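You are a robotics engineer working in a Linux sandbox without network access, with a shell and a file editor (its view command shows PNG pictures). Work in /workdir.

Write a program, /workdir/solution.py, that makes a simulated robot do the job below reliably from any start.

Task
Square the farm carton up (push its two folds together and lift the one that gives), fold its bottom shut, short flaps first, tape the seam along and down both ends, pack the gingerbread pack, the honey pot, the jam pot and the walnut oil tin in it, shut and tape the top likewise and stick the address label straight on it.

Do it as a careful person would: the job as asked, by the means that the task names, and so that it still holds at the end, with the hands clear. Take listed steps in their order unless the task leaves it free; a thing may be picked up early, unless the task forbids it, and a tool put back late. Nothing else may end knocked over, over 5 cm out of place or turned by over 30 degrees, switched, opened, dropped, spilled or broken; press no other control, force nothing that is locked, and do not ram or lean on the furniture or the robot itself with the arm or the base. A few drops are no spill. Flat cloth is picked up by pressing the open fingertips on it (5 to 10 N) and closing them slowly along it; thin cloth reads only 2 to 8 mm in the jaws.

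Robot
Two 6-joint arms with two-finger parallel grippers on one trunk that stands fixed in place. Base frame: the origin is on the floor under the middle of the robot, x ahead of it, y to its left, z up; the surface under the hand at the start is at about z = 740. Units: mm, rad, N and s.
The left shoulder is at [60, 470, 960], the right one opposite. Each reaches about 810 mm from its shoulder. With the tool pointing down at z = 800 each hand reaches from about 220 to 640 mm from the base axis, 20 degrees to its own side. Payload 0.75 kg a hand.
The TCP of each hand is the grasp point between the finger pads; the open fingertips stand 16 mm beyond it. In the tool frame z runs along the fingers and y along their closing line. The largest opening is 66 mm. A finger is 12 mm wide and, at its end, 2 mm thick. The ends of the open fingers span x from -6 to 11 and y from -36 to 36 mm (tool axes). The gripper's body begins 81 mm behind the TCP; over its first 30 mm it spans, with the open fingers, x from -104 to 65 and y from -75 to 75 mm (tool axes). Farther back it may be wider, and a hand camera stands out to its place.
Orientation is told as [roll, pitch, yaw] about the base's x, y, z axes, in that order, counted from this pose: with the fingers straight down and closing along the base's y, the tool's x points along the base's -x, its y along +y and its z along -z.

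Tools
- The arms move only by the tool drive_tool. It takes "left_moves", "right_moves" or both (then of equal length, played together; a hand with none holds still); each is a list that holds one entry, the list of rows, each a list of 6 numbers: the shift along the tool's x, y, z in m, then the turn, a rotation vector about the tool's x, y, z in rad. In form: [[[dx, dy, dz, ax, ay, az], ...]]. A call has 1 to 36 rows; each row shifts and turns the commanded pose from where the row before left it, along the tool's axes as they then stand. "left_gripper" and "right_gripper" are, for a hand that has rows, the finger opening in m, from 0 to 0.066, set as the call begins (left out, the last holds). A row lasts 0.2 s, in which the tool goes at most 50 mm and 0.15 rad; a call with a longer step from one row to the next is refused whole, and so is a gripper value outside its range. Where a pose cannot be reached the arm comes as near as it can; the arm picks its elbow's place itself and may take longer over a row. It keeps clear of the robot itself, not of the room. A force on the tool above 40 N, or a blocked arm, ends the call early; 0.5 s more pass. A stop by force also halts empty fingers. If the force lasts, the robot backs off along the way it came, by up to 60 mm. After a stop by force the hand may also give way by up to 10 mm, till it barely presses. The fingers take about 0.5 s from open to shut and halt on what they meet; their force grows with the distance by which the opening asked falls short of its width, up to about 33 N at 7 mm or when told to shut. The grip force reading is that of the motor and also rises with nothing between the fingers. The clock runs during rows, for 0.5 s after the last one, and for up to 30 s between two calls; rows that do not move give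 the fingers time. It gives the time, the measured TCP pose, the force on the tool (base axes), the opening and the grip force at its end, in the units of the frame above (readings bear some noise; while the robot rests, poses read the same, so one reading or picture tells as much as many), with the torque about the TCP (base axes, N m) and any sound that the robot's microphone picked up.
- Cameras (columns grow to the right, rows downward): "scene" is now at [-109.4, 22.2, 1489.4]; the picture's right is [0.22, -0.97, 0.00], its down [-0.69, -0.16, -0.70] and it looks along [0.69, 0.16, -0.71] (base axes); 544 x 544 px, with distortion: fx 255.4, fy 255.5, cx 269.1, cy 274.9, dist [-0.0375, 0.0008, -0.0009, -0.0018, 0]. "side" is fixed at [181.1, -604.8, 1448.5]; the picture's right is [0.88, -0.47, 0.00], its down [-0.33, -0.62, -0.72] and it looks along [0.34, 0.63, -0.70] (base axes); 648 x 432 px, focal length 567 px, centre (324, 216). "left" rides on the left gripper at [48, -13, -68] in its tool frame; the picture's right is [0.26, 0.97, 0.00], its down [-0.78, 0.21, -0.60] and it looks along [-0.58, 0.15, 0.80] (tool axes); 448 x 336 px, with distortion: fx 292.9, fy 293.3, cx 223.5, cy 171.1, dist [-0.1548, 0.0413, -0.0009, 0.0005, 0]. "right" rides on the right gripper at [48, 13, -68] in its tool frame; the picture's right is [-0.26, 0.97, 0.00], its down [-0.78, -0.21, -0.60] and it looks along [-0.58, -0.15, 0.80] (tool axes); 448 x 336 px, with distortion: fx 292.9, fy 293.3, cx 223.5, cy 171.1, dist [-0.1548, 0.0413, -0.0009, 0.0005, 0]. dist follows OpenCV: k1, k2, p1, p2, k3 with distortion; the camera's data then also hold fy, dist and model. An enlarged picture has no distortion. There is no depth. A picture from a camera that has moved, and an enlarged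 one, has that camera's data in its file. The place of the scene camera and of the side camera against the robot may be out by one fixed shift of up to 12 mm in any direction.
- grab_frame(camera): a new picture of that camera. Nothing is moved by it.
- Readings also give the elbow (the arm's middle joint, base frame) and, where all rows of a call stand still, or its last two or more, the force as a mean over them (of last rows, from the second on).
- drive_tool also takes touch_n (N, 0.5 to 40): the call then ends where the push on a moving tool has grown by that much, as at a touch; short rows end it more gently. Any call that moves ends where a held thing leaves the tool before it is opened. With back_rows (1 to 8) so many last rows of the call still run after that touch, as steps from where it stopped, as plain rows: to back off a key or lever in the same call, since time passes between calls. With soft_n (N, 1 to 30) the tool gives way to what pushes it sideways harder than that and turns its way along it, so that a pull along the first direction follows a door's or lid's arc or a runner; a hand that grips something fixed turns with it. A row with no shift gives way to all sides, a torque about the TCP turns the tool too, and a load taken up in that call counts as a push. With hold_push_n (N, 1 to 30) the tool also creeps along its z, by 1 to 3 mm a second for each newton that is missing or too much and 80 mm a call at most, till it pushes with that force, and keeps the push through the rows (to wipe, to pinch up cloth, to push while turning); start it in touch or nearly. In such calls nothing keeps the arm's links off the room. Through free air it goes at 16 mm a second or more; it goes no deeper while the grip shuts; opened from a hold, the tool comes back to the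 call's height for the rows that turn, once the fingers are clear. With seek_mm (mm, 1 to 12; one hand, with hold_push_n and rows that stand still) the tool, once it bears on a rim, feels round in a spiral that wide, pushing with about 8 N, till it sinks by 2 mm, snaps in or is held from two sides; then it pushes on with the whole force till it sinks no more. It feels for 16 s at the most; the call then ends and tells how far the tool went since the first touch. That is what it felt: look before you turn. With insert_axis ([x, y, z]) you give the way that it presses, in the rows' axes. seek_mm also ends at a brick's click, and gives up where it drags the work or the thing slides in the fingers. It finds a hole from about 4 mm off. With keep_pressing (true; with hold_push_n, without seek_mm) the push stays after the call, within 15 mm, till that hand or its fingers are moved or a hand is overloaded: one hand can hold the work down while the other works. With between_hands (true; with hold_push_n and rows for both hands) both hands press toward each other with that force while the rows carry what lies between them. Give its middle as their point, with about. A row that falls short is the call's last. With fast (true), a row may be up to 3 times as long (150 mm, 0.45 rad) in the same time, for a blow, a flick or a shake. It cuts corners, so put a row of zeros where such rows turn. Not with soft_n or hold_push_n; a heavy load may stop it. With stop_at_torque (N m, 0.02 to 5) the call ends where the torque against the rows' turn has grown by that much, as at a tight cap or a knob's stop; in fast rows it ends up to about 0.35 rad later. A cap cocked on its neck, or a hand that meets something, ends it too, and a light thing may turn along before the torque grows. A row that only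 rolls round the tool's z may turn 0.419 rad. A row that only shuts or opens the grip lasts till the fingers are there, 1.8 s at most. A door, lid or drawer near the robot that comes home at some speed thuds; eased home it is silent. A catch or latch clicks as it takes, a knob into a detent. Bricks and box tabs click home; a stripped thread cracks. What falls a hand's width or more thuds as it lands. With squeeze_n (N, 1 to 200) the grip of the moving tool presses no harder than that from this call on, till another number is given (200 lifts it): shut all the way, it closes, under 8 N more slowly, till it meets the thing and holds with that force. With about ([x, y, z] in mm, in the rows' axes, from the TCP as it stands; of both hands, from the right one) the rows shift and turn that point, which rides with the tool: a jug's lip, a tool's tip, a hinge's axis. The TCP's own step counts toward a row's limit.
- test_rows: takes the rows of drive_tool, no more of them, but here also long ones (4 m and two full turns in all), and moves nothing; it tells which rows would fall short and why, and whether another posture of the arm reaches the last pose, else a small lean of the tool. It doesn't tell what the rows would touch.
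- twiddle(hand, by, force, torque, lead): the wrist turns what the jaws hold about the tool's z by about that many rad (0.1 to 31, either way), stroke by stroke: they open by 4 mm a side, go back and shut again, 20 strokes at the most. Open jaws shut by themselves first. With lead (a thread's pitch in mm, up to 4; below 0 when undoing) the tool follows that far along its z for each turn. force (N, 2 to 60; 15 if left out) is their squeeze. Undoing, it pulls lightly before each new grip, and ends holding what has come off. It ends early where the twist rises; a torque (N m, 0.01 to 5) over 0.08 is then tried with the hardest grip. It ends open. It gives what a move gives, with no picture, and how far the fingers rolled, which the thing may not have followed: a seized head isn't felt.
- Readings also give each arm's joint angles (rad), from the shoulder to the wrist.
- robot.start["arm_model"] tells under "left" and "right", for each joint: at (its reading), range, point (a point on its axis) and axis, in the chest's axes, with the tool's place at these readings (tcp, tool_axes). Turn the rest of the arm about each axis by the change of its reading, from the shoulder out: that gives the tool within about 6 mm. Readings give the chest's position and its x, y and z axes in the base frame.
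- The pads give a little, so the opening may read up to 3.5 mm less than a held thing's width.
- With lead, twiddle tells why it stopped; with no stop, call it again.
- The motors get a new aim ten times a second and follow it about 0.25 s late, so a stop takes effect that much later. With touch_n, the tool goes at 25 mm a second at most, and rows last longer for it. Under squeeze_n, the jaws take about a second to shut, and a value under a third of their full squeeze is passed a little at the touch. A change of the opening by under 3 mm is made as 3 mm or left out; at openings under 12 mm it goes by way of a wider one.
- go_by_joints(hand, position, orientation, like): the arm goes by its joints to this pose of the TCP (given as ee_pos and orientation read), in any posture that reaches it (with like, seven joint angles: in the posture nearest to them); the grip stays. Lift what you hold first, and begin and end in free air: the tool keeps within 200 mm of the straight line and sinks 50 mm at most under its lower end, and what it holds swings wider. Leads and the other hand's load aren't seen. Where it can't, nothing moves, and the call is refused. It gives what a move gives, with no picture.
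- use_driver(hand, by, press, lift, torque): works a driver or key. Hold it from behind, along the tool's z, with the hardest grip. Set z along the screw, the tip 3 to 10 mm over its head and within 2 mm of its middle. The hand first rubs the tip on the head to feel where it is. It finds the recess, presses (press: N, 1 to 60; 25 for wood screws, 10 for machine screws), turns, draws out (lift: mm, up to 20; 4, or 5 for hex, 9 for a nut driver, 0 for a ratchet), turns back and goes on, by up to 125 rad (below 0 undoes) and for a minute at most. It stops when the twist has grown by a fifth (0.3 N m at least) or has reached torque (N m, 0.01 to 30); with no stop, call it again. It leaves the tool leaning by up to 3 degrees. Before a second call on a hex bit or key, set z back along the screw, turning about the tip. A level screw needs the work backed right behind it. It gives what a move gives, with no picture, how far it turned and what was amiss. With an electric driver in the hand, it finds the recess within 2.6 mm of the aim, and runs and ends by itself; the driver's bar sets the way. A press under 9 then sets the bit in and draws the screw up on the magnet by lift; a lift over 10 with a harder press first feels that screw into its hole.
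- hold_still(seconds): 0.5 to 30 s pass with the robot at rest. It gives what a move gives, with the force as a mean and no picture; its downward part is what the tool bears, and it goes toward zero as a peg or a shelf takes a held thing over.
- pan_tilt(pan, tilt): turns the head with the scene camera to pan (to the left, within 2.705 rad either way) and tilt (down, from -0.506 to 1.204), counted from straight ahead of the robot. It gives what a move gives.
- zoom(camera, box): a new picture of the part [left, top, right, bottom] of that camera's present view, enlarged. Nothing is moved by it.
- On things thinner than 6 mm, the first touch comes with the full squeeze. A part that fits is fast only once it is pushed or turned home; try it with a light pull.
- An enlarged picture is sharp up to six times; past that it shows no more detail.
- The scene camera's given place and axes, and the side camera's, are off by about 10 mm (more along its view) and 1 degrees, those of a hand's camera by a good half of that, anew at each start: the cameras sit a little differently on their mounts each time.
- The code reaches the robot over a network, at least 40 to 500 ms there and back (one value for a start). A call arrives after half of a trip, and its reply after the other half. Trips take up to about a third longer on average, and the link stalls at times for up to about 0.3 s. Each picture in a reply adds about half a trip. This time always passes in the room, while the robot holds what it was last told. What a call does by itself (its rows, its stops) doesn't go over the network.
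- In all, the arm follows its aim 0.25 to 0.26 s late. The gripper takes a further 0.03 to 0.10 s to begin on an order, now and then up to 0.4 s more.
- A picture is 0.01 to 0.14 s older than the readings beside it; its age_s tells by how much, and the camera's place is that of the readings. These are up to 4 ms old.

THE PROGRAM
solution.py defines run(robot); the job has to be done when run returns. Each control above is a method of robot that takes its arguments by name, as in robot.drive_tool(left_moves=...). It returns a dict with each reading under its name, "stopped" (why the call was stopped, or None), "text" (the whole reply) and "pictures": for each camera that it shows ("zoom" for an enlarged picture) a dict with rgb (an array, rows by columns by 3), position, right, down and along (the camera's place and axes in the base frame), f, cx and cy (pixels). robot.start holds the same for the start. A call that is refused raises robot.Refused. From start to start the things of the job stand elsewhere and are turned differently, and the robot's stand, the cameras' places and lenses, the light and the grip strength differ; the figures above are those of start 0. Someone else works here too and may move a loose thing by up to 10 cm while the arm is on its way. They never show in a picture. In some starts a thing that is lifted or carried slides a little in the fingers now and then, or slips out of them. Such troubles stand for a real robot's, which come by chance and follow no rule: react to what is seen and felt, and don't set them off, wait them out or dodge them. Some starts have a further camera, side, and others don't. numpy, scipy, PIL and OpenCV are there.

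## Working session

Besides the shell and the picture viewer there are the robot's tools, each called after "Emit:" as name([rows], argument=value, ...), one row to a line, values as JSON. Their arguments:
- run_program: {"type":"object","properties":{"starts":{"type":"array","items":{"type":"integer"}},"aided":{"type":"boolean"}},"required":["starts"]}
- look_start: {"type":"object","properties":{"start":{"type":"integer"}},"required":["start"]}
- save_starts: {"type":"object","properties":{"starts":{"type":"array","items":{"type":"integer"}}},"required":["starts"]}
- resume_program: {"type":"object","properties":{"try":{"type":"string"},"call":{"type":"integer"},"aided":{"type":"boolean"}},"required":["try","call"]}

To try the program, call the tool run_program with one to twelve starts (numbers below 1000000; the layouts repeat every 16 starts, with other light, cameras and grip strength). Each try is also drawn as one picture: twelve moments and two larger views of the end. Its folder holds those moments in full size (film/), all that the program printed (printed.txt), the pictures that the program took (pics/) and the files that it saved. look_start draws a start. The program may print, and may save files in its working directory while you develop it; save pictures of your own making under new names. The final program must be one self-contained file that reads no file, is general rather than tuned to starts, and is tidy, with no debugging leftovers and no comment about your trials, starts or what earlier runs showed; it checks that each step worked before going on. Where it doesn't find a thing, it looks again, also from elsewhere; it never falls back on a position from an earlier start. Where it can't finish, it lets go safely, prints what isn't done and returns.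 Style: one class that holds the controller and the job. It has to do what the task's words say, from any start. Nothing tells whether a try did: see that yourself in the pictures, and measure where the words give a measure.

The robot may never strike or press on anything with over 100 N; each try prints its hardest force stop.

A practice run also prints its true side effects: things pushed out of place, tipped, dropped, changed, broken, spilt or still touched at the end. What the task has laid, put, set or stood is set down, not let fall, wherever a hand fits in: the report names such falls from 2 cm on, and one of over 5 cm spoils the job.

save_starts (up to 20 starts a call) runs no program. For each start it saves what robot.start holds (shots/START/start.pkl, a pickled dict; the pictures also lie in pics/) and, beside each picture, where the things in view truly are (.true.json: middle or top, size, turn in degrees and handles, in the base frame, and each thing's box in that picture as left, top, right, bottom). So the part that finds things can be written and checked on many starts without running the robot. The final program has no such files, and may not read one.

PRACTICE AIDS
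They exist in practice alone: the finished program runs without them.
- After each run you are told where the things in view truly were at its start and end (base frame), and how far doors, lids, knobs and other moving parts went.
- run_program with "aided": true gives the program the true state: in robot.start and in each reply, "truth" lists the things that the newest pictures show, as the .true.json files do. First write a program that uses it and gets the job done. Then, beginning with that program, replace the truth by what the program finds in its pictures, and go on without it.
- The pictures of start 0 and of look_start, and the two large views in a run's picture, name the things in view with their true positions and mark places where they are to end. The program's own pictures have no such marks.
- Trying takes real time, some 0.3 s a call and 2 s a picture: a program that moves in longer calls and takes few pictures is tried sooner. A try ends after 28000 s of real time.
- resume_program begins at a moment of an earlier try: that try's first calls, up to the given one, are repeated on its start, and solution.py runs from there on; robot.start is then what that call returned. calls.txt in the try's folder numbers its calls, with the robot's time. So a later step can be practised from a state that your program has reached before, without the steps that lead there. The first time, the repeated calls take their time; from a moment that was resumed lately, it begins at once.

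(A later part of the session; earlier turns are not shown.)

```bash
cd /workdir; cat sol/a_head.py sol/y_job.py; cat dev/harness.py
```

```text
"""Squares up the farm carton, shuts and tapes it, packs it and sticks the label on.

Poses are 4 x 4 matrices in the base frame; lengths are in mm, angles in degrees, joints in rad.
"""
import itertools
from collections import namedtuple
from contextlib import suppress

import cv2
import numpy as np
from scipy.optimize import least_squares, minimize
from scipy.spatial.transform import Rotation

SIDE = {"left": 1, "right": -1}
OTHER = {"left": "right", "right": "left"}
TABLE, HOVER, CARRY, LANDING = 740.0, 150.0, 985.0, 275.0

# The arm.
UPPER_ARM, FOREARM, HAND, ELBOW_BEND = 305.9, 300.0, 199.8, 0.196
JOINT_LOW = np.array([-3.054, -1.815, 0.035, -3.054, -1.833, -3.054])
JOINT_HIGH = np.array([3.054, 1.222, 3.107, 3.054, 2.199, 3.054])
JOINT_FRICTION = np.array([5.0, 10.5, 9.0, 6.0, 6.5, 5.0]) / 1000       # rad
FRICTION_BY_TORQUE = np.array([0, 1.2, 0, 0, 0, 0]) / 1000              # rad per N m
SAG_BY_OWN_WEIGHT = np.array([0, 3.2, 1.7, 0, 0, 0]) / 1000             # rad per N m
SAG_BY_LOAD = np.array([0, 5.0, 1.5, 23.0, 9.0, 60.0]) / 1000           # rad per N m

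# How far the readings may be off: for each arm its six joints (degrees), its foot's place (mm) and tilt,
# then the scene camera's place and aim. The waist is off together with the forearm's roll.
ERROR_SPREAD = np.diag([0.25, 0.4, 0.4, 4, 1.2, 2.5, 3.5, 3.5, 1, 0.35, 0.35] * 2 + [10, 10, 15, 0.8, 0.8, 0.8])
ERROR_SPREAD[[0, 11], [3, 14]] = -1.28
ARM_ERRORS, CAMERA_ERRORS = {"left": slice(0, 11), "right": slice(11, 22)}, slice(22, 28)

# Poses (x, y, z, lean, pitch, yaw) in which a hand shows its fingertips to the scene camera.
SHOWING = ((250, 150, 870, 30, 20, 0), (430, -60, 870, 60, 0, -50), (250, 150, 870, 60, -20, -50),
           (250, 150, 1100, 60, -20, -50), (250, -60, 870, 60, -20, -50), (250, 40, 1100, 30, 0, -50),
           (250, 260, 870, 0, 20, -50), (430, 260, 1100, 60, 20, -50), (250, -60, 1100, 30, 45, 0),
           (340, 260, 870, -30, 45, -50))
USUAL_POSTURE = (0.8, 0, 2, 0, 1, 0.8)

# The carton: half length and half width between the creases, wall height, flap length, height of its floor.
LONG, WIDE, WALL, FLAP, FLOOR = 110.0, 80.0, 111.0, 80.0, 8.0

# The lying tape gun: its grasp and its nose from the roller, and its weight (kg) with its place in the tool frame.
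GUN_GRASP, GUN_NOSE, GUN_LOAD, GUN_TILT = (-180, 33, -8), (12, 0, -29), (0.45, (-40, 10, 30)), 10


class Failed(Exception):
    """A step of the job could not be done."""


class Stopped(Failed):
    """A move ended early, by force or because a held thing slipped."""


def shift(x=0.0, y=0.0, z=0.0):
    pose = np.eye(4)
    pose[:3, 3] = x, y, z
    return pose


def turn(axis, degrees):
    i, j = {"x": (1, 2), "y": (2, 0), "z": (0, 1)}[axis]
    pose = np.eye(4)
    pose[i, i] = pose[j, j] = np.cos(np.radians(degrees))
    pose[j, i] = np.sin(np.radians(degrees))
    pose[i, j] = -pose[j, i]
    return pose


def place(x, y, z=TABLE, yaw=0.0):
    return shift(x, y, z) @ turn("z", yaw)


def at_height(pose, z):
    return shift(z=z - pose[2, 3]) @ pose


def yaw_of(pose):
    return np.degrees(np.arctan2(pose[1, 0], pose[0, 0]))


def wrap(degrees, period=360.0):
    return (degrees + period / 2) % period - period / 2


def sin(degrees):
    return np.sin(np.radians(degrees))


def cos(degrees):
    return np.cos(np.radians(degrees))


def apply(pose, points):
    return np.asarray(points, float) @ pose[:3, :3].T + pose[:3, 3]


def rotation_vector(pose):
    return Rotation.from_matrix(pose[:3, :3]).as_rotvec()


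def blend(a, b, share):
    """The pose that lies by this share of the way from a to b."""
    pose = shift(*(a[:3, 3] + share * (b[:3, 3] - a[:3, 3])))
    pose[:3, :3] = a[:3, :3] @ Rotation.from_rotvec(share * rotation_vector(inv(a) @ b)).as_matrix()
    return pose


inv = np.linalg.inv
DOWN = np.diag([-1.0, 1.0, -1.0, 1.0])      # fingers down, closing along y, TCP at the origin
TIP = DOWN @ shift(z=-16)                   # the same with the fingertips at the origin
GUN_ROLLER = shift(141, -50, 29)            # from the middle of the lying gun
GUN_GRIP = shift(-184, 33, -8) @ turn("y", -38) @ DOWN      # the hand on the lifted gun
LABEL_END = shift(-39, 0, 75)               # where the label is pinched, from the table under its middle

# Where the carton stands to have its bottom folded, to have it taped, to be turned over, and to be packed.
FOLD_SPOT, TAPE_SPOT = place(326, 0, TABLE, -90), place(345, -60, TABLE, -12)
TURN_SPOT, BOX_SPOT = place(410, -30), place(348, 6, TABLE, -10)

# The things to pack, in their order: the hand, the size, the squeeze (N), the hand's pitch and the place on the
# carton's floor. The hand is too wide to reach the far end upright, so the pack is set there on its near edge.
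GOODS = {
    "gingerbread pack": ("left", (120, 48, 42), 5, 0, shift(40, -3) @ turn("y", -20) @ shift(24) @ turn("z", 90)),
    "honey pot": ("right", (52, 52, 58), 200, 8, shift(2, 30) @ turn("z", -90)),
    "jam pot": ("right", (52, 52, 58), 200, -4, shift(2, -30) @ turn("z", -90)),
    "walnut oil tin": ("left", (48, 30, 69), 200, 25, shift(-64)),
}


def arm_frames(hand, joints):
    """The frames after each of the six joints, and the tool pose."""
    a = np.degrees(joints) * [-SIDE[hand], 1, 1, -SIDE[hand], 1, -SIDE[hand]]
    links = (shift(60, 470 * SIDE[hand], 960), shift(),
             shift(UPPER_ARM * np.sin(ELBOW_BEND), 0, UPPER_ARM * np.cos(ELBOW_BEND)),
             shift(z=FOREARM), shift(), shift())
    frames = [np.eye(4)]
    for link, axis, angle in zip(links, "zyyzyz", a):
        frames.append(frames[-1] @ link @ turn(axis, angle))
    return np.array(frames[1:]), frames[-1] @ shift(z=HAND)


def solve_arm(hand, pose, near, margin=0.04):
    """The joint angles for a tool pose that lie nearest to `near`, or None."""
    mirror = -SIDE[hand]
    wrist = pose[:3, 3] - HAND * pose[:3, 2] - (60, 470 * SIDE[hand], 960)
    cosine = (wrist @ wrist - UPPER_ARM ** 2 - FOREARM ** 2) / (2 * UPPER_ARM * FOREARM)
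    if abs(cosine) > 0.985:
        return None
    bend = np.arccos(cosine)
    lean = (np.arctan2(np.hypot(*wrist[:2]), wrist[2])
            - np.arctan2(FOREARM * np.sin(bend), UPPER_ARM + FOREARM * np.cos(bend)))
    swing = np.arctan2(wrist[1], wrist[0])
    rest = (turn("z", np.degrees(swing)) @ turn("y", np.degrees(lean + bend))).T @ pose
    found = [np.array([mirror * swing, lean - ELBOW_BEND, bend + ELBOW_BEND,
                       mirror * np.arctan2(s * rest[1, 2], s * rest[0, 2]),
                       s * np.arccos(np.clip(rest[2, 2], -1, 1)),
                       mirror * np.arctan2(s * rest[2, 1], -s * rest[2, 0])]) for s in (1, -1)]
    found = [q for q in found if np.all(q > JOINT_LOW + margin) and np.all(q < JOINT_HIGH - margin)]
    return min(found, key=lambda q: np.abs(q - near).sum(), default=None)


def arm_errors(errors, hand):
    """The offsets of the joints, and how the whole arm is displaced."""
    errors, shoulder = errors[ARM_ERRORS[hand]], shift(60, 470 * SIDE[hand], 960)
    tilt = shoulder @ turn("x", errors[9]) @ turn("y", errors[10]) @ shift(*-shoulder[:3, 3])
    return np.radians(errors[:6]), shift(*errors[6:9]) @ tilt


def true_tool(errors, hand, joints):
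    """The tool pose at these joint readings."""
    offsets, foot = arm_errors(errors, hand)
    return foot @ arm_frames(hand, joints + offsets)[1]


def true_view(errors, picture):
    """A picture of the scene camera with the pose that it was truly taken from."""
    moved, turned = np.split(errors[CAMERA_ERRORS], 2)
    pose = shift(*(picture["position"] + moved))
    axes = np.column_stack([picture["right"], picture["down"], picture["along"]])
    pose[:3, :3] = cv2.Rodrigues(np.radians(turned))[0] @ axes
    return dict(picture, pose=pose)


def weight_torques(hand, joints, load):
    """The joint torques from the arm's own weight and from a load (kg, place in the tool frame)."""
    frames, tool = arm_frames(hand, joints)
    points = frames[:, :3, 3]
    axes = np.array([frame[:3, i] * (-SIDE[hand] if i == 2 else 1)
                     for frame, i in zip(frames, (2, 1, 1, 2, 1, 2))])

    def torques(mass, centre, carriers):
        torque = np.sum(axes * np.cross(centre - points, (0, 0, -9.81e-3 * mass)), axis=1)
        return torque * (np.arange(6) < carriers)

    own = (torques(0.79, 0.3 * points[1] + 0.7 * points[2], 2)
           + torques(0.73, 0.38 * points[2] + 0.62 * points[3], 3)
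           + torques(0.85, apply(tool, (-10, 0, -105)), 6))
    return own, torques(load[0], apply(tool, load[1]), 6)


NO_LOAD = (0.0, (0, 0, 0))

    # ---------------------------------------------------------------- the job

    def look_round(self):
        self.aim_head()
        self.calibrate()
        self.survey()

    def turn_over(self):
        self.change_carton(self.tip_over, posture="on its end", pose=TURN_SPOT, flaps=OPEN)
        self.change_carton(self.turn_upright, posture="upright", pose=BOX_SPOT, flaps=OPEN)

    def pack_all(self):
        self.change_carton(self.splay_long_flaps, flaps=SPLAYED)
        for name in GOODS:
            self.pack(name)

    def stick_label(self):
        askew = self.take_label()
        for action in (lambda: self.lay_label(askew), lambda: self.press_label(self.see_label())):
            try:
                action()
            except Stopped:
                self.back_off()
        self.see_carton()
        if abs(yaw_of(inv(self.carton.pose) @ self.see_label())) > 8:
            raise Failed("the label lies askew")

    def do_job(self):
        steps = [("finding the things", self.look_round),
                 ("squaring the carton up", self.square_up),
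                 ("folding the bottom", self.fold_bottom),
                 ("taping the bottom", lambda: self.seal(self.shut_long_flaps)),
                 ("turning the carton over", self.turn_over),
                 ("packing", self.pack_all),
                 ("shutting and taping the top", lambda: self.seal(self.shut_top)),
                 ("sticking the label on", self.stick_label)]
        for done, (_, step) in enumerate(steps):
            try:
                step()
            except Failed as failure:
                with suppress(Failed):
                    self.back_off()
                print(f"Stopped, because {failure}. Not done: {', '.join(name for name, _ in steps[done:])}.")
                return
        print("The carton is packed, taped and labelled.")


# ===== dev harness =====
import pickle, sys, traceback
np.set_printoptions(precision=2,suppress=True,linewidth=200)
def I(v): return '('+','.join(str(int(round(x))) for x in np.ravel(v))+')'
def P(p): return I([*p[:2,3],yaw_of(p)])
class Dev(CartonPacker):
    use_truth=True; verbose=1
    def __init__(s,robot,src=None,mark=None):
        s.dry=robot.__class__.__name__=='Fake'
        if src:
            s.put_back={}; s.gun_home=None
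            s.marks=pickle.load(open(f'/workdir/runs/{src}/marks.pkl','rb')); n,state=s.marks[mark]
            s.marks={k:v for k,v in s.marks.items() if v[0]<=n}; dry=s.dry
            s.__dict__.update(pickle.loads(state)); s.robot=robot; s.dry=dry; s.gun_home=s.things['tape gun'] if s.gun_home is None else s.gun_home; s.carton=s.carton and Carton(*s.carton); pickle.dump(s.marks,open('marks.pkl','wb'))
        else:
            s.n=0; s.seen={}; s.truth={}; s.marks={}; s.off=np.zeros(2)
            super().__init__(robot); s.note(robot.start)
        s.snaps=0; s.w={'left':66,'right':66}
        if s.dry and not src: s.backdrop=0; s.things=pickle.load(open('/workdir/dev/lay.pkl','rb'))[robot.number%16]; s.things['flat carton']=place(400,-100); s.gun_home=s.things['tape gun']
    def note(s,r):
        t=r.get('truth')
        if t:
            t=t['things'] if isinstance(t,dict) and 'things' in t else t
            if isinstance(t,dict): t=[x for v in t.values() for x in (v['things'] if isinstance(v,dict) else v)]
            s.seen={x['name']:x for x in t}; s.truth.update(s.seen)
    def call(s,control,**k):
        n=len(s.heard); r=super().call(control,**k); s.n+=1; s.note(r)
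        who='/'.join(f.name for f in traceback.extract_stack()[:-1] if f.name not in('move','both','grip','roll','swing','call','<lambda>','<module>') and 'solution' in f.filename)[-40:]
        if r.get('stopped'): print(f'  #{s.n} {who} STOPPED',r['stopped'][8:90])
        for key in r:
            if control=='drive_tool' and not key.startswith(('left','right','stops so','chest','head','time','stopped','text','pictures','truth','dry','heard')): print(f'  #{s.n}',key[:40],str(r[key])[:110])
        if len(s.heard)>n: s.sounds=getattr(s,'sounds',[])+[f'{s.n}:'+','.join(h[7:] for h in s.heard[n:]).replace('rip','r').replace(', ','')]
        return r
    def move(s,left=None,right=None,**k):
        show=k.pop('show',False); ok=super().move(left,right,**k)
        for h,x in (('left',left),('right',right)):
            if x is not None and (show or s.verbose>1): s.show(h)
            if x is not None and not s.dry:
                who=[f.name for f in traceback.extract_stack()[:-1] if f.name not in('move','both','grip','roll','flip_wrist','set_down')][-1]
                with open('forces.pkl','ab') as f: pickle.dump((s.n,who,h,s.measured_joints(h),s.joints[h],s.heading[h],s.load[h],s.reading[h+'_wrist_force'],s.reading[h+'_moment'],s.pose(h),s.aim[h]),f)
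        return ok
    def show(s,h):
        p,a=s.pose(h),s.aim[h]
        print(f"#{s.n} {h[0]} p{I(p[:3,3])} e{I(p[:3,3]-a[:3,3])} r{I(np.degrees(rotation_vector(p@inv(a))))} F{I(s.reading[h+'_wrist_force'])} w{s.width(h)}")
    def mark(s,name):
        st={k:v for k,v in s.__dict__.items() if k not in('robot','marks') and not callable(v)}; st['reading']={k:v for k,v in s.reading.items() if k!='pictures'}
        st['carton']=st.get('carton') and tuple(st['carton']); st['sounds']=[]; s.marks[name]=(s.n,pickle.dumps(st)); pickle.dump(s.marks,open('marks.pkl','wb'))
        print(f"== {name} {s.n}",*(s.sounds if hasattr(s,'sounds') else ()),end='\n' if name in ('label','taped') else ' '); s.sounds=[]
    # dry-run stand-ins
    def measured_joints(s,h): return s.joints[h] if s.dry and h in s.joints else super().measured_joints(h)
    def width(s,h): return s.w[h] if s.dry else super().width(h)
    def pick(s,name,choose):
        def chosen(pose):
            h=choose(pose); s.w[GOODS[name][0]]=GOODS[name][1][int(abs(h[1,1])>0.7)]; return h
        return super().pick(name,chosen)
    def pry_open(s,front,height):
        if s.dry:
            with suppress(AttributeError): super().pry_open(front,height)
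            return True
        n=s.n; ok=super().pry_open(front,height); print('  pry',n,s.n,P(front),height,ok,I(s.force('right'))); return ok
    def look(s,c,r):
        if s.dry: return {'pose':shift(-109,0,1490)@turn('z',-90)@turn('x',-141),'f':340.,'cx':272.,'cy':272.,'rgb':np.ones((544,544,3),np.float32)}
        return super().look(c,r)
    def look_closely(s,name,pose): return (s.things[name],float(not(name=='label' and s.aim['left'][1,3]<200))) if s.dry else super().look_closely(name,pose)
    def take_gun(s,*a):
        s.w['right']=22; super().take_gun(*a)
    def pose(s,h): return s.aim[h] if s.dry and h in s.aim else super().pose(h)
    def begin(s):
        if s.dry: return s.park(*SIDE)
        s.aim_head(); s.calibrate(); s.survey(); s.pic()
        k=[k for k in GOODS if k in s.truth]
        if k: s.off=np.median([s.things[n][:2,3]-s.truth[n]['centre'][:2] for n in k],0)
        s.mark('cal')
    def pic(s,cam='scene'): return s.call('grab_frame',camera=cam)['pictures'][cam]
    def state(s):
        return ' '.join(f"{''.join(w[0] for w in k.split()[2:4])}={t['now']:.0f}" for k,t in sorted(s.seen.items()) if 'now' in t)
    def peek(s,tag=''):
        s.pic(); t=s.seen.get('farm carton'); print('   ',tag,s.state(),t and (I(t['centre']),t['yaw'],t['tilt']))
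    def zoomat(s,P,mag=4,cam='scene'):
        pic=s.pic(cam); H,W=pic['rgb'].shape[:2]; d=np.array(P)-pic['position']; z=d@pic['along']
        w,h=W/mag/2,H/mag/2; u=np.clip(pic['cx']+pic['f']*(d@pic['right'])/z,w,W-w); v=np.clip(pic['cy']+pic['f']*(d@pic['down'])/z,h,H-h)
        return s.call('zoom',camera=cam,box=[int(u-w),int(v-h),int(u+w),int(v+h)])['pictures']['zoom']
    def centre(s,k): return np.array(s.seen[k]['centre'],float)+(*s.off,0)
    def evidence(s,p,*colours):
        e=super().evidence(p,*colours); s.last=(dict(p,rgb=p['rgb'].astype(np.float16),tint=None),e.astype(np.float16)); return e
    def snap(s,tag,extra):
        if not getattr(s,'last',None): return
        p,e=s.last; s.last=None; del p['tint']
        pickle.dump((tag,p,s.seen,s.off,extra,{h:(s.pose(h),s.width(h)) for h in SIDE},s.things,e),open(f'snap_{s.n:03d}_{tag}.pkl','wb'))
    def lies_still(s,name):
        if s.dry: return True
        p,m=s.look_closely(name,s.things[name]); d=distance(p,s.things[name]); ok=super().lies_still(name)
        if not ok or m<0.72 or d>(4 if name in GOODS else 7): print('  still',s.n,name,'%.2f %.0f'%(m,d),ok)
        return ok
    def find(s,name,*a):
        old=s.things.get(name); p=super().find(name,*a)
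        if old is not None and name!='flat carton' and distance(old,p)>16: print('  jump',s.n,name,P(old),P(p))
        return p
    def see_label(s):
        if s.dry: return s.label_spot()
        p=super().see_label(); d=inv(s.label_spot())@p; print(' label',I(d[:2,3]),'%.1f'%yaw_of(d),end=' '); return p
    def plan_label(s,l):
        p=super().plan_label(l); print(' plan',p,end=' '); return p
    def back_off(s):
        print('  back_off',s.n); super().back_off()
    def see_carton(s,*o,**k):
        want=s.carton._replace(**k)
        if s.dry: s.carton=want; return want.pose
        try: return super().see_carton(*o,**k)
        finally:
            c=s.carton; s.snap('carton',(tuple(want),tuple(c))); t=s.seen.get('farm carton')
            e=t and I(min((apply(c.pose,(0,y,0))[:2]-s.centre('farm carton')[:2] for y in ((0,) if c.posture=='on its side' else (-82,82))),key=np.linalg.norm))
            if s.verbose or c.match<0.975 or e and max(map(abs,eval(e)))>8 or distance(c.pose,want.pose)>35 or c.posture!=want.posture or not np.allclose(c.flaps,want.flaps,atol=14): print('  ',s.n,c.posture[-6:],P(c.pose),round(c.corner),I(c.flaps),'%.3f'%c.match,e or '',s.state() if s.verbose>1 else '')
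    def tape_lies(s):
        if s.dry: return True
        ok=super().tape_lies(); ok or print("    tape NOT all there",s.n); return ok
    def start_tape(s,*a):
        t=super().start_tape(*a); t or s.dry or print("    wall NOT taken",end=""); return t or s.dry
    def see_gun(s):
        if s.dry: return
        g=s.gun_grip
        try: super().see_gun()
        finally:
            s.snap('gun',(g,s.gun_grip)); G=s.pose('right')@inv(s.gun_grip); t=s.seen.get('red tape gun')
            print(' gun',I(s.gun_grip[:3,3]),I(np.degrees(rotation_vector(s.gun_grip@inv(GUN_GRIP)))),end=' ')
    def trace(s,fn,*a,after=None,**k):
        mv=s.move; v=s.verbose; s.verbose=2
        def move(*a,**k):
            r=mv(*a,**k); (after or (lambda k:s.peek()))(k); return r
        s.move=move
        try: return fn(*a,**k)
        finally: del s.move; s.verbose=v
    def goods(s,box=None):
        s.pic(); box=np.eye(4) if box is None else box
        print('    ',*[f"{k[:3]}{I(apply(inv(box),s.centre(k)))}y{t['yaw']:.0f}t{t['tilt']}" for k,t in s.seen.items() if k in GOODS])
    def far(s,top):
        p=top@shift(135,-50,25)@turn('z',180)@turn('y',-25)@turn('x',-25)@DOWN; q=(0.5,0.8,1,0.7,1.4,-2.4)
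        s.swing('right',shift(-40,-60,110)@p,q); s.move(right=p); s.pic('right'); s.move(right=shift(-40,-60,110)@p); s.park('right')
    def steps(s,first=None,last=None):
        S=dict(cal=s.begin,squared=s.square_up,folded=s.fold_bottom,taped=lambda:s.seal(s.shut_long_flaps),over=s.turn_over,packed=s.pack_all,taped2=lambda:s.seal(s.shut_top),label=s.stick_label)
        K=list(S)
        for k in K[K.index(first)+1 if first else 0:K.index(last)+1 if last else None]:
            try: S[k]()
            except Exception as e:
                if s.dry: raise
                print('FAILED',type(e).__name__,k,*getattr(s,'sounds',()),str(e)[:100],[f.name for f in traceback.extract_tb(e.__traceback__)][1:]); [s.show(h) for h in SIDE]; s.peek(); s.look((350,-20,850),260)
                if 'side' in s.robot.start.get('pictures',{}): s.pic('side')
                return
            if k!='cal': s.mark(k)
        s.peek(); s.look((350,-20,850),230)
    def sync(s):
        if s.dry: return s
        s.reading.update(s.robot.start); s.take_measured()
        for h in SIDE: s.sent[h]=s.command_for(h,s.joints[h],s.heading[h])
        return s
def safely(f):
    def run(robot):
        try: f(robot)
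        except Exception as e:
            if robot.__class__.__name__=='Fake': raise
            print('EXC',repr(e)[:150],[(t.name,t.lineno) for t in traceback.extract_tb(e.__traceback__)][1:6])
    return run
def number(robot): return robot.number if robot.__class__.__name__=='Fake' else int(__import__('os').getcwd().split('start')[-1])
def at_snap(robot,run,mark,n):
    import glob
    d=Dev(robot,run,mark); d.verbose=0; d.n=n
    for f in sorted(glob.glob(f'/workdir/runs/{run}/snap_*.pkl')):
        if int(f.split('snap_')[1][:3])>n: break
        tag,p,seen,off,extra,hands,things,e=pickle.load(open(f,'rb')); d.things=things
        if tag=='carton': d.carton=Carton(*extra[1]); d.load['right']=NO_LOAD
        if tag=='gun': d.gun_grip=extra[1]; d.load['right']=GUN_LOAD
    if not d.dry: d.reading.update(robot.start)
    f=open(f'/workdir/runs/{run}/forces.pkl','rb')
    while True:
        try: k,who,h,qm,q,hd,load,F,M,p,a=pickle.load(f)
        except EOFError: break
        if k<=n: d.joints[h]=q; d.aim[h]=a; d.heading[h]=hd; d.sent[h]=d.command_for(h,q,hd)
    return d
def gun_probe(d,top):
    def r(*p,**k):
        d.heard.clear(); d.roll(top,*p,**dict(dict(step=6,wait=1),**k)); h=[x[7:] for x in d.heard]
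        if d.dry: return h
        g=d.gun_grip; F,M=d.reading['right_wrist_force'],d.reading['right_moment']; pic=d.look(apply(d.pose('right')@inv(g),(-110,30,0)),170); g2,m=fit_gun(pic,d.evidence(pic,'red','tape'),d.pose('right'),g); d.snap('probe',(g,g2,top)); t=d.seen.get('red tape gun'); T=inv(top)@d.pose('right')
        print(p[-1],'est',I((T@inv(g))[:3,3]),'seen',I((T@inv(g2))[:3,3]),'rot',I(np.degrees(rotation_vector(g@inv(g2)))),'grip',I(g2[:3,3]),'F',I(F),'M',M[1],'w',d.width('right'),'%.2f'%m,t and I(apply(inv(d.pose('right')@inv(g)),d.centre('red tape gun'))),h); return h
    return r
```

```bash
cd /workdir; cat sol/m_control.py sol/t_label.py; cat tmp/g.py
```

```text
class CartonPacker:
    """The controller of both arms and the job."""

    def __init__(self, robot):
        self.robot = robot
        self.reading = dict(robot.start)
        self.heard = []
        self.errors = np.zeros(len(ERROR_SPREAD))
        self.grey = np.ones(3, np.float32)
        self.things = {"platform": place(0, 0)}
        self.load = {hand: NO_LOAD for hand in SIDE}
        self.put_back = {}
        self.carton = self.gun_home = self.gun_grip = self.scene = self.backdrop = None
        self.aim, self.sent, self.joints, self.heading = {}, {}, {}, {}
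        self.take_measured()

    # ---------------------------------------------------------------- moving

    def call(self, control, **arguments):
        try:
            reply = getattr(self.robot, control)(**arguments)
        except self.robot.Refused as refusal:
            self.take_measured()
            raise Stopped(f"{control} was refused: {refusal}") from refusal
        self.reading.update(reply)
        self.heard += [line for line in reply["text"].splitlines() if line.startswith("heard")]
        return reply

    def pose(self, hand):
        return true_tool(self.errors, hand, self.measured_joints(hand))

    def measured_joints(self, hand):
        return np.delete(self.reading[hand + "_joint angles"], 2)

    def width(self, hand):
        return self.reading[hand + "_width"]

    def force(self, hand):
        return np.linalg.norm(self.reading[hand + "_wrist_force"])

    def solve(self, hand, pose, near=None, margin=0.04):
        """The joint readings at which the tool truly has this pose, or None."""
        offsets, foot = arm_errors(self.errors, hand)
        joints = solve_arm(hand, inv(foot) @ pose, offsets + (self.joints[hand] if near is None else near), margin)
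        return None if joints is None else joints - offsets

    def command_for(self, hand, joints, heading):
        """The pose to command so that the soft joints, moving in `heading`, come to `joints`."""
        own, carried = weight_torques(hand, joints, self.load[hand])
        friction = JOINT_FRICTION + FRICTION_BY_TORQUE * np.abs(own + carried)
        sag = SAG_BY_OWN_WEIGHT * own + SAG_BY_LOAD * carried
        return arm_frames(hand, np.clip(joints + heading * friction - sag, JOINT_LOW, JOINT_HIGH))[1]

    def swing(self, hand, pose, near=None):
        """Goes by the joints through free air, which also makes the commanded pose known."""
        joints = self.solve(hand, pose, near)
        if joints is None:
            raise Failed(f"the {hand} hand can't reach a pose")
        heading = np.clip((joints - self.joints[hand]) / 0.05, -1, 1)
        sent = self.command_for(hand, joints, heading)
        reply = self.call("go_by_joints", hand=hand, position=sent[:3, 3].tolist(),
                          orientation=Rotation.from_matrix((sent @ DOWN)[:3, :3]).as_euler("xyz").tolist(),
                          like=np.insert(joints, 2, 0).tolist())
        self.aim[hand], self.sent[hand], self.joints[hand], self.heading[hand] = pose, sent, joints, heading
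        if reply["stopped"]:
            self.take_measured()
            raise Stopped(f"the {hand} hand met something on its way")

    def flip_wrist(self, hand, point, pose, near):
        """Goes through the straight wrist to its other posture, keeping `point` (tool frame) on its way."""
        first, last = self.joints[hand], self.solve(hand, pose, near)
        if last is None:
            raise Failed(f"the {hand} hand can't reach a pose")
        start, end = apply(self.aim[hand], point), apply(pose, point)
        path = []
        for share in np.linspace(0, 1, 21)[1:]:
            joints, goal = first + share * (last - first), start + share * (end - start)
            joints[:3] = least_squares(
                lambda arm: apply(true_tool(self.errors, hand, np.r_[arm, joints[3:]]), point) - goal, joints[:3]).x
            path.append(true_tool(self.errors, hand, joints))
        return self.move(**{hand: path}, step=45)

    def take_measured(self):
        for hand in SIDE:
            self.joints[hand], self.heading[hand] = self.measured_joints(hand), np.zeros(6)
            self.aim[hand], self.sent[hand] = self.pose(hand), arm_frames(hand, self.joints[hand])[1]

    def sample(self, paths, step):
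        """Cuts the hands' paths, which are played together, into the poses of single rows."""
        count = max(len(path) for path in paths.values())
        poses = {hand: [self.aim[hand]] for hand in paths}
        for i in range(count):
            legs = {hand: (poses[hand][-1], path[min(i, len(path) - 1)]) for hand, path in paths.items()}
            rows = max(max(np.linalg.norm(b[:3, 3] - a[:3, 3]) / step,
                           np.linalg.norm(rotation_vector(inv(a) @ b)) / np.clip(step / 120, 0, max(0.1, step / 350)))
                       for a, b in legs.values())
            rows = max(1, int(np.ceil(rows - 0.01)))
            for hand, (a, b) in legs.items():
                poses[hand] += [blend(a, b, (k + 1) / rows) for k in range(rows)]
        return {hand: samples[1:] for hand, samples in poses.items()}

    def plan_rows(self, hand, poses):
        """For each pose the state that the hand is in once it is there."""
        joints, heading, states = self.joints[hand], self.heading[hand], []
        for pose in poses:
            after = self.solve(hand, pose, joints)
            if after is None or np.abs(after - joints).max() > 1.2:
                raise Failed(f"the {hand} hand can't reach {pose[:3, 3].round()}")
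            heading = np.clip(heading + (after - joints) / 0.004, -1, 1)
            joints = after
            states.append((pose, self.command_for(hand, joints, heading), joints, heading))
        return states

    def move(self, left=None, right=None, step=30.0, grip=None, wait=0, may_stop=False, **options):
        """Moves through a pose or a list of poses, `step` mm a row. False if it was stopped."""
        paths = {hand: path if isinstance(path, list) else [path]
                 for hand, path in (("left", left), ("right", right)) if path is not None}
        states = {hand: self.plan_rows(hand, poses + poses[-1:] * wait)
                  for hand, poses in self.sample(paths, step).items()}
        rows = {hand: [] for hand in paths}
        for now in zip(*states.values()):
            legs = [(self.sent[hand], state[1]) for hand, state in zip(paths, now)]
            parts = 1 + int(max(max(np.linalg.norm(b[:3, 3] - a[:3, 3]) / 49,
                                    np.linalg.norm(rotation_vector(inv(a) @ b)) / 0.147) for a, b in legs))
            for hand, state, (a, b) in zip(paths, now, legs):
                for k in range(parts):
                    change = inv(blend(a, b, k / parts)) @ blend(a, b, (k + 1) / parts)
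                    rows[hand].append([*(change[:3, 3] / 1000).tolist(), *rotation_vector(change).tolist()])
                self.aim[hand], self.sent[hand], self.joints[hand], self.heading[hand] = state
        options.update({hand + "_gripper": opening / 1000 for hand, opening in (grip or {}).items()})
        for first in range(0, len(next(iter(rows.values()))), 36):
            reply = self.call("drive_tool", **options,
                              **{hand + "_moves": [rows[hand][first:first + 36]] for hand in paths})
            if reply["stopped"] or any("out of reach" in key for key in reply):
                self.take_measured()
                if may_stop:
                    return False
                raise Stopped(reply["stopped"] or "a pose was out of reach")
        return True

    def both(self, poses_of, **options):
        """Moves both hands; `poses_of` gives a hand's path from its side, +1 or -1."""
        return self.move(poses_of(1), poses_of(-1), **options)

    def grip(self, left=None, right=None, wait=3, **options):
        openings = {hand: opening for hand, opening in (("left", left), ("right", right)) if opening is not None}
        return self.move(**{hand: self.aim[hand] for hand in openings}, grip=openings, wait=wait, **options)

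    def holds_something(self, hand):
        self.grip(**{hand: 0})
        return self.width(hand) > 10

    def touch_down(self, push, **poses):
        """Lowers the hands in small steps, from a little over these poses, till each bears on something with `push` N."""
        def borne(hand):
            return self.reading[hand + "_wrist_force"][2]

        self.move(**{hand: shift(z=9) @ pose for hand, pose in poses.items()}, step=5, wait=2)
        free = {hand: min(borne(hand), 10) for hand in poses}
        for _ in range(12):
            lower = {hand: shift(z=-1.5) @ self.aim[hand] for hand in poses if borne(hand) - free[hand] < push}
            if lower:
                self.move(**lower, wait=1)

    def park(self, *hands):
        for hand in hands:
            self.swing(hand, place(330, SIDE[hand] * 470, 1130) @ DOWN, USUAL_POSTURE)

    def rise(self, hand, height):
        """Goes straight up, as far as the arm can, to this height."""
        for z in np.arange(height, self.aim[hand][2, 3], -25):
            with suppress(Failed):
                return self.move(**{hand: at_height(self.aim[hand], z)}, step=16)

    def back_off(self):
        """Puts back what the hands hold, lets go of the carton, and takes the hands up and away."""
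        self.take_measured()
        for hand in list(self.put_back) * 3:
            if hand in self.put_back:
                with suppress(Failed):
                    self.put_back[hand]()
        self.put_back.clear()
        for hand in SIDE:
            self.load[hand] = NO_LOAD
            with suppress(Failed):
                self.grip(**{hand: min(66, self.width(hand) + 12)}, squeeze_n=200)
        for hand in SIDE:
            self.rise(hand, self.aim[hand][2, 3] + 60)
        for hand in SIDE:
            self.rise(hand, 1070)
        self.park(*sorted(SIDE, key=lambda hand: -self.aim[hand][2, 3]))

    # ---------------------------------------------------------------- the label

    def label_tips(self, pinch, x, z, tilt=30.0):
        """The left hand, nearly level and closing up and down, with its fingertips at (x, z) from the pinch."""
        return pinch @ shift(x, 0, z) @ turn("y", tilt - 90) @ turn("z", 90) @ TIP

    def peeling(self, label, askew, tilt):
        """The hand's way to the label's end that stands out over the feeder, and away with it."""
        return [self.label_tips(label @ LABEL_END @ turn("z", askew), *at, tilt)
                for at in ((-35, 80), (-23, 0), (0, 0), (-1, 6), (-18, 32), (-45, 85))]

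    def plan_label(self, label):
        """How far askew and how steeply to pinch the label, and how far the carton has to give way for that."""
        def cost(plan):
            askew, tilt, aside = plan
            way = self.peeling(label, askew, tilt)
            points = swept(way, hand_points(24))
            room = gap(points, dict(self.obstacles(*LOOKS), carton=shift(y=-aside) @ self.carton.pose))
            return (1000 * (not self.can_follow("left", way)) + 30 * max(0, 20 - room)
                    + abs(askew + 15) + 2 * tilt + aside / 3 + 30 * (aside > 0))

        return min(itertools.product(range(-45, 6, 10), (30, 38, 46, 52), range(0, 141, 35)), key=cost)

    def label_spot(self):
        return self.upper_face() @ shift(0, 36, 1.5)

    def take_label(self):
        """Peels the label off the feeder and brings it over the carton; gives how far askew it is pinched."""
        for _ in range(4):
            askew, tilt, aside = self.plan_label(self.find("label"))
            self.slide_carton(shift(y=-aside) @ self.carton.pose)
            way = self.peeling(self.find("label"), askew, tilt)
            try:
                self.swing("left", way[0], USUAL_POSTURE)
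                self.move(left=way[1], grip={"left": 24}, step=20)
                self.move(left=way[2], step=8, wait=1)
            except Stopped:
                self.back_off()
                continue
            self.grip(left=0)
            self.move(left=way[3:5], step=6)
            self.move(left=way[5], step=12)
            self.flip_wrist("left", (0, 0, 16), self.laying(askew, 16, 105), None)
            if self.look_closely("label", self.things["label"])[1] < 0.5:
                return askew
            self.back_off()
        raise Failed("the label stays on the feeder")

    def laying(self, askew, *at):
        return self.label_tips(self.label_spot() @ shift(LABEL_END[0, 3] + 6) @ turn("z", askew), *at)

    def dab(self, spot, x, y, z):
        return spot @ shift(x, y, z) @ turn("x", 25) @ turn("z", -90) @ TIP

    def lay_label(self, askew):
        """Touches the label's free end down first, lays it along, and lets go once the right hand holds it down."""
        def tips(*at):
            return self.laying(askew, *at)

        spot = self.label_spot()
        self.move(left=tips(16, 56), step=8)
        self.move(left=[tips(7, 40), tips(2, 24), tips(0, 9, 33)], step=5, wait=1)
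        self.swing("right", self.dab(spot, 30, -6, 90), USUAL_POSTURE)
        self.move(right=self.dab(spot, 30, 0, 15), grip={"right": 0})
        self.move(right=self.dab(spot, 30, 0, -7), step=5, wait=1)
        self.grip(left=16)
        self.move(left=[tips(-16, 12, 34), tips(-40, 28, 34)], step=6)
        self.move(left=tips(-55, 75))
        self.swing("left", place(300, 330, 1050) @ DOWN, USUAL_POSTURE)
        self.move(right=self.dab(spot, 30, 0, 14), step=12)
        self.move(right=self.dab(spot, 0, -80, 120))
        self.park(*SIDE)

    def see_label(self):
        """Where the label lies on the carton."""
        spot = self.label_spot()
        lower = shift(z=TABLE + LABEL_END[2, 3] - spot[2, 3])
        picture = self.look(spot[:3, 3], 150)
        pose, match = find_thing(dict(picture, pose=lower @ picture["pose"]), "label", at_height(spot, TABLE))
        if match < 0.7:
            raise Failed("the label isn't seen on the carton")
        return place(*pose[:2, 3], spot[2, 3], yaw_of(spot) + wrap(yaw_of(pose) - yaw_of(spot), 180))

    def press_label(self, label):
        self.swing("right", self.dab(label, 0, -6, 90), USUAL_POSTURE)
        self.move(right=self.dab(label, 0, 0, 30), grip={"right": 0})
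        for x, y in ((0, 0), (-38, 0), (-38, 21), (0, 21), (38, 21), (38, -21), (0, -21), (-38, -21)):
            self.move(right=[self.dab(label, x, y, z) for z in (14, 5, -6)], step=9, wait=1)
            self.move(right=self.dab(label, x, y, 14), step=12)
        self.move(right=self.dab(label, 0, -80, 120))
        self.park("right")
# g.py RUN func.. : per call, roller in the frame of the top face (nominal gun grip), with force, moment
exec(open('/workdir/dev/env.py').read())
r=sys.argv[1]; snaps=sorted(glob.glob(f'/workdir/runs/{r}/snap_*.pkl')); lo,hi=int(sys.argv[2]),int(sys.argv[3])
for f in snaps:
    n=int(f.split('snap_')[1][:3]); tag,p,seen,off,extra,*_=pickle.load(open(f,'rb'))
    if tag=='carton' and n<lo: c=Carton(*extra[1]); top=c.pose@shift(z=192 if c.posture=='bottom up' else 113)
    if tag=='gun' and n<=lo: g=extra[1]
    if tag=='carton' and n>hi: d=inv(c.pose)@Carton(*extra[1]).pose; print('box moved',I([*d[:2,3],yaw_of(d)])); break
f=open(f'/workdir/runs/{r}/forces.pkl','rb')
while True:
    try: n,who,h,qm,q,hd,load,F,M,p,a=pickle.load(f)
    except EOFError: break
    if lo<=n<=hi and h=='left': print(n,'left',I(apply(inv(top)@p,(0,0,16))),I(F))
    if lo<=n<=hi and h=='right': print(n,I((inv(top)@a@inv(g))[:3,3]),I((inv(top)@p@inv(g))[:3,3]),'F',I(F),'M',M)
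6: gun pivots in fingers ~39deg till handle meets hand camera; grip pried open at ~7N on roller (alpha 35). Tape does NOT stick on flat carton.
7-SQUARING WORKS (run 015): closed fingers; left leans 35 with tip ON table as fixed stop at A (never slide a leaning tip on the table: it jams, 40N);
8- right leans 30, tip raised 7mm over table contact, pushes C with ~29N (25mm overshoot) and then lifts.
9-walls spring back ~10deg (91->81).
--
24:run 033 (144): gun held behind far wall; run 034: TAPE STICKS on shut box (patches, 'heard: rip'); arm sags 28mm when moving inward at long reach
25:run 035: lifting gun ~100mm away = 'snap' (auto cut). too-short tape rips off ('rip') when flaps released; long flaps rest ~52
26-ARM MODEL (run 036, same in all starts), mrad: friction j1 5.3, j2 11.5+1.3|g|, j3 10, j4 6.8, j5 7.2, j6 5.3; sag j2 3.2 g, j3 1.7 g (g Nm, dev/fit.py grav()); initial cmd != measured -> begin with go_by_joints. kp maybe (43,265,227,10,37,10).
27-start numbers with same n%16 have identical object positions. flap rest ~0.57*last extreme.
28-PLAN: sol/*.py parts concatenated by dev/b ; calibrate scene cam on fingertips; park goods; drag flat carton to work pose (lying centre x>=395);
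--
35: pinch-turn by near flap to seam along x; left presses left flap hard, right folds right flap; tape. Box is very light: every flap push must be balanced or pinched. Flap moment only ~0.15Nm.
36- packing: seam along x, only long flaps splayed (-45), goods in one row along seam (pot, tin, gingerbread crosswise, pot), pitch hand 20deg for end pots.
37-045: retreat hooked finger base (28 wide) under pinched far flap edge -> shift to near side first. TOP will get its own routine with seam along x (no turning).
38-046: lock_short_flaps WORKS (marks locked 82, turned 93): far flap rests 39, short 84/88; pinch turn ends 4deg short.
--
42:048/049: tape starts only with >=~3N (wall overshoot 16mm ok, 10 not; use 24), half seam holds flaps. SHUT fingertips pressed hard (13-19N) on card CLING (box follows hand) -> press with one finger of open jaws.
43-050: j6 passes pi between steep and shallow gun -> swing_about via go_by_joints was REFUSED ("no way"). left finger (jaws 14) still dragged the box when lifting from seam.
44-051: a leaning fingertip pressed ~12N PIERCES/catches the card (single finger too). Press with the flank (lean 66-68). Bottom-up box sways ~6mm in y on its flap legs when pressed -> measure after pressing.
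45-052: lean 68 hop shoved box 25mm (missed right flap). go_by_joints always refused while gun is held -> use flip_wrist rows (works). piercing threshold maybe ~11N; arm friction alone holds flaps down -> overshoot ~12 only.
--
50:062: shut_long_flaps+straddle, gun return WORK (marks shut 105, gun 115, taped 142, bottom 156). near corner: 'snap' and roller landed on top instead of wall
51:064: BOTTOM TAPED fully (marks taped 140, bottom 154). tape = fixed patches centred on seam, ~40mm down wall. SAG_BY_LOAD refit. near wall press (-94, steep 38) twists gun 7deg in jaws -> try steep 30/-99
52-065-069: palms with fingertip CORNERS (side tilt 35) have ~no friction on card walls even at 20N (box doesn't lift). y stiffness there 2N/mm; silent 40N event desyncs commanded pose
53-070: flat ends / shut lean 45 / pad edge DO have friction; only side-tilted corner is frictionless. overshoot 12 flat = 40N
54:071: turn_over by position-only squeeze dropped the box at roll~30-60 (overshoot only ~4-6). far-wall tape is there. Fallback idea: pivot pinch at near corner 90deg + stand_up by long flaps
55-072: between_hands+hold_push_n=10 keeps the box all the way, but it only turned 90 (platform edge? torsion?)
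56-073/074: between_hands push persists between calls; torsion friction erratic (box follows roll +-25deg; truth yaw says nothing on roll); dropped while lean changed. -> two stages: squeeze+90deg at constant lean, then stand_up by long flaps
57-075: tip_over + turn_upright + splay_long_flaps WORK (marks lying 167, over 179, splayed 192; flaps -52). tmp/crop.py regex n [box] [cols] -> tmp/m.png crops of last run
--
70:082: turn_upright to (352,-15), pack, shut_top, TOP TAPED (marks packed 231, topshut 255, gun2 265, top 307). near wall: gun twists 8-14deg, blocked (platform?) at depth -42; wall patch is one piece ('rip' at z=-24). splay reached -100
71-tmp/z.py n cols [w] [run]: sheet of last zooms
72-083: label pinch works: L=front edge; tips x=+11..14, tilt 30 (turn y -60, z 90), jaws 24; hangs 39deg (marks atlabel 315, label 330)
73-084: LABEL laid OK: tip path (-20,56),(-29,40),(-34,24),(-36,8) rel. label centre; right dabs at +25 (overshoot 10-13 = 17N), left opens 16 and withdraws. Plan: dab grid + wipe.
--
83:091: roller ~15-20mm off the seam = tape snaps early, bottom untaped. keep model F (dev/strain.py) <=40
84:092: WHOLE CHAIN WORKS (aided, start 12; marks taped 242, over 267, packed 344, topshut 370, taped2 403, label 443). Good taping = 10 'rip' + 1 'snap' at the end
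85-sol/c_fold.py fit_carton (silhouette, 1-2mm) + fit_gun; sol/n_watch.py see_carton/see_gun; dev/snaps.py loads snaps. gun hangs 207 (not 196) from the TCP
86-093 (starts 1,6,10; mark cal 61): squaring FAILED in all (flat lifted without opening x2; 40N at right tip x1). tmp/f.py run who = force log
87-squaring theory: right finger must bear on the UPPER edge of fold C (overhanging face, lean ~14), left on the lowest edge of A; push by force not by distance
--
```

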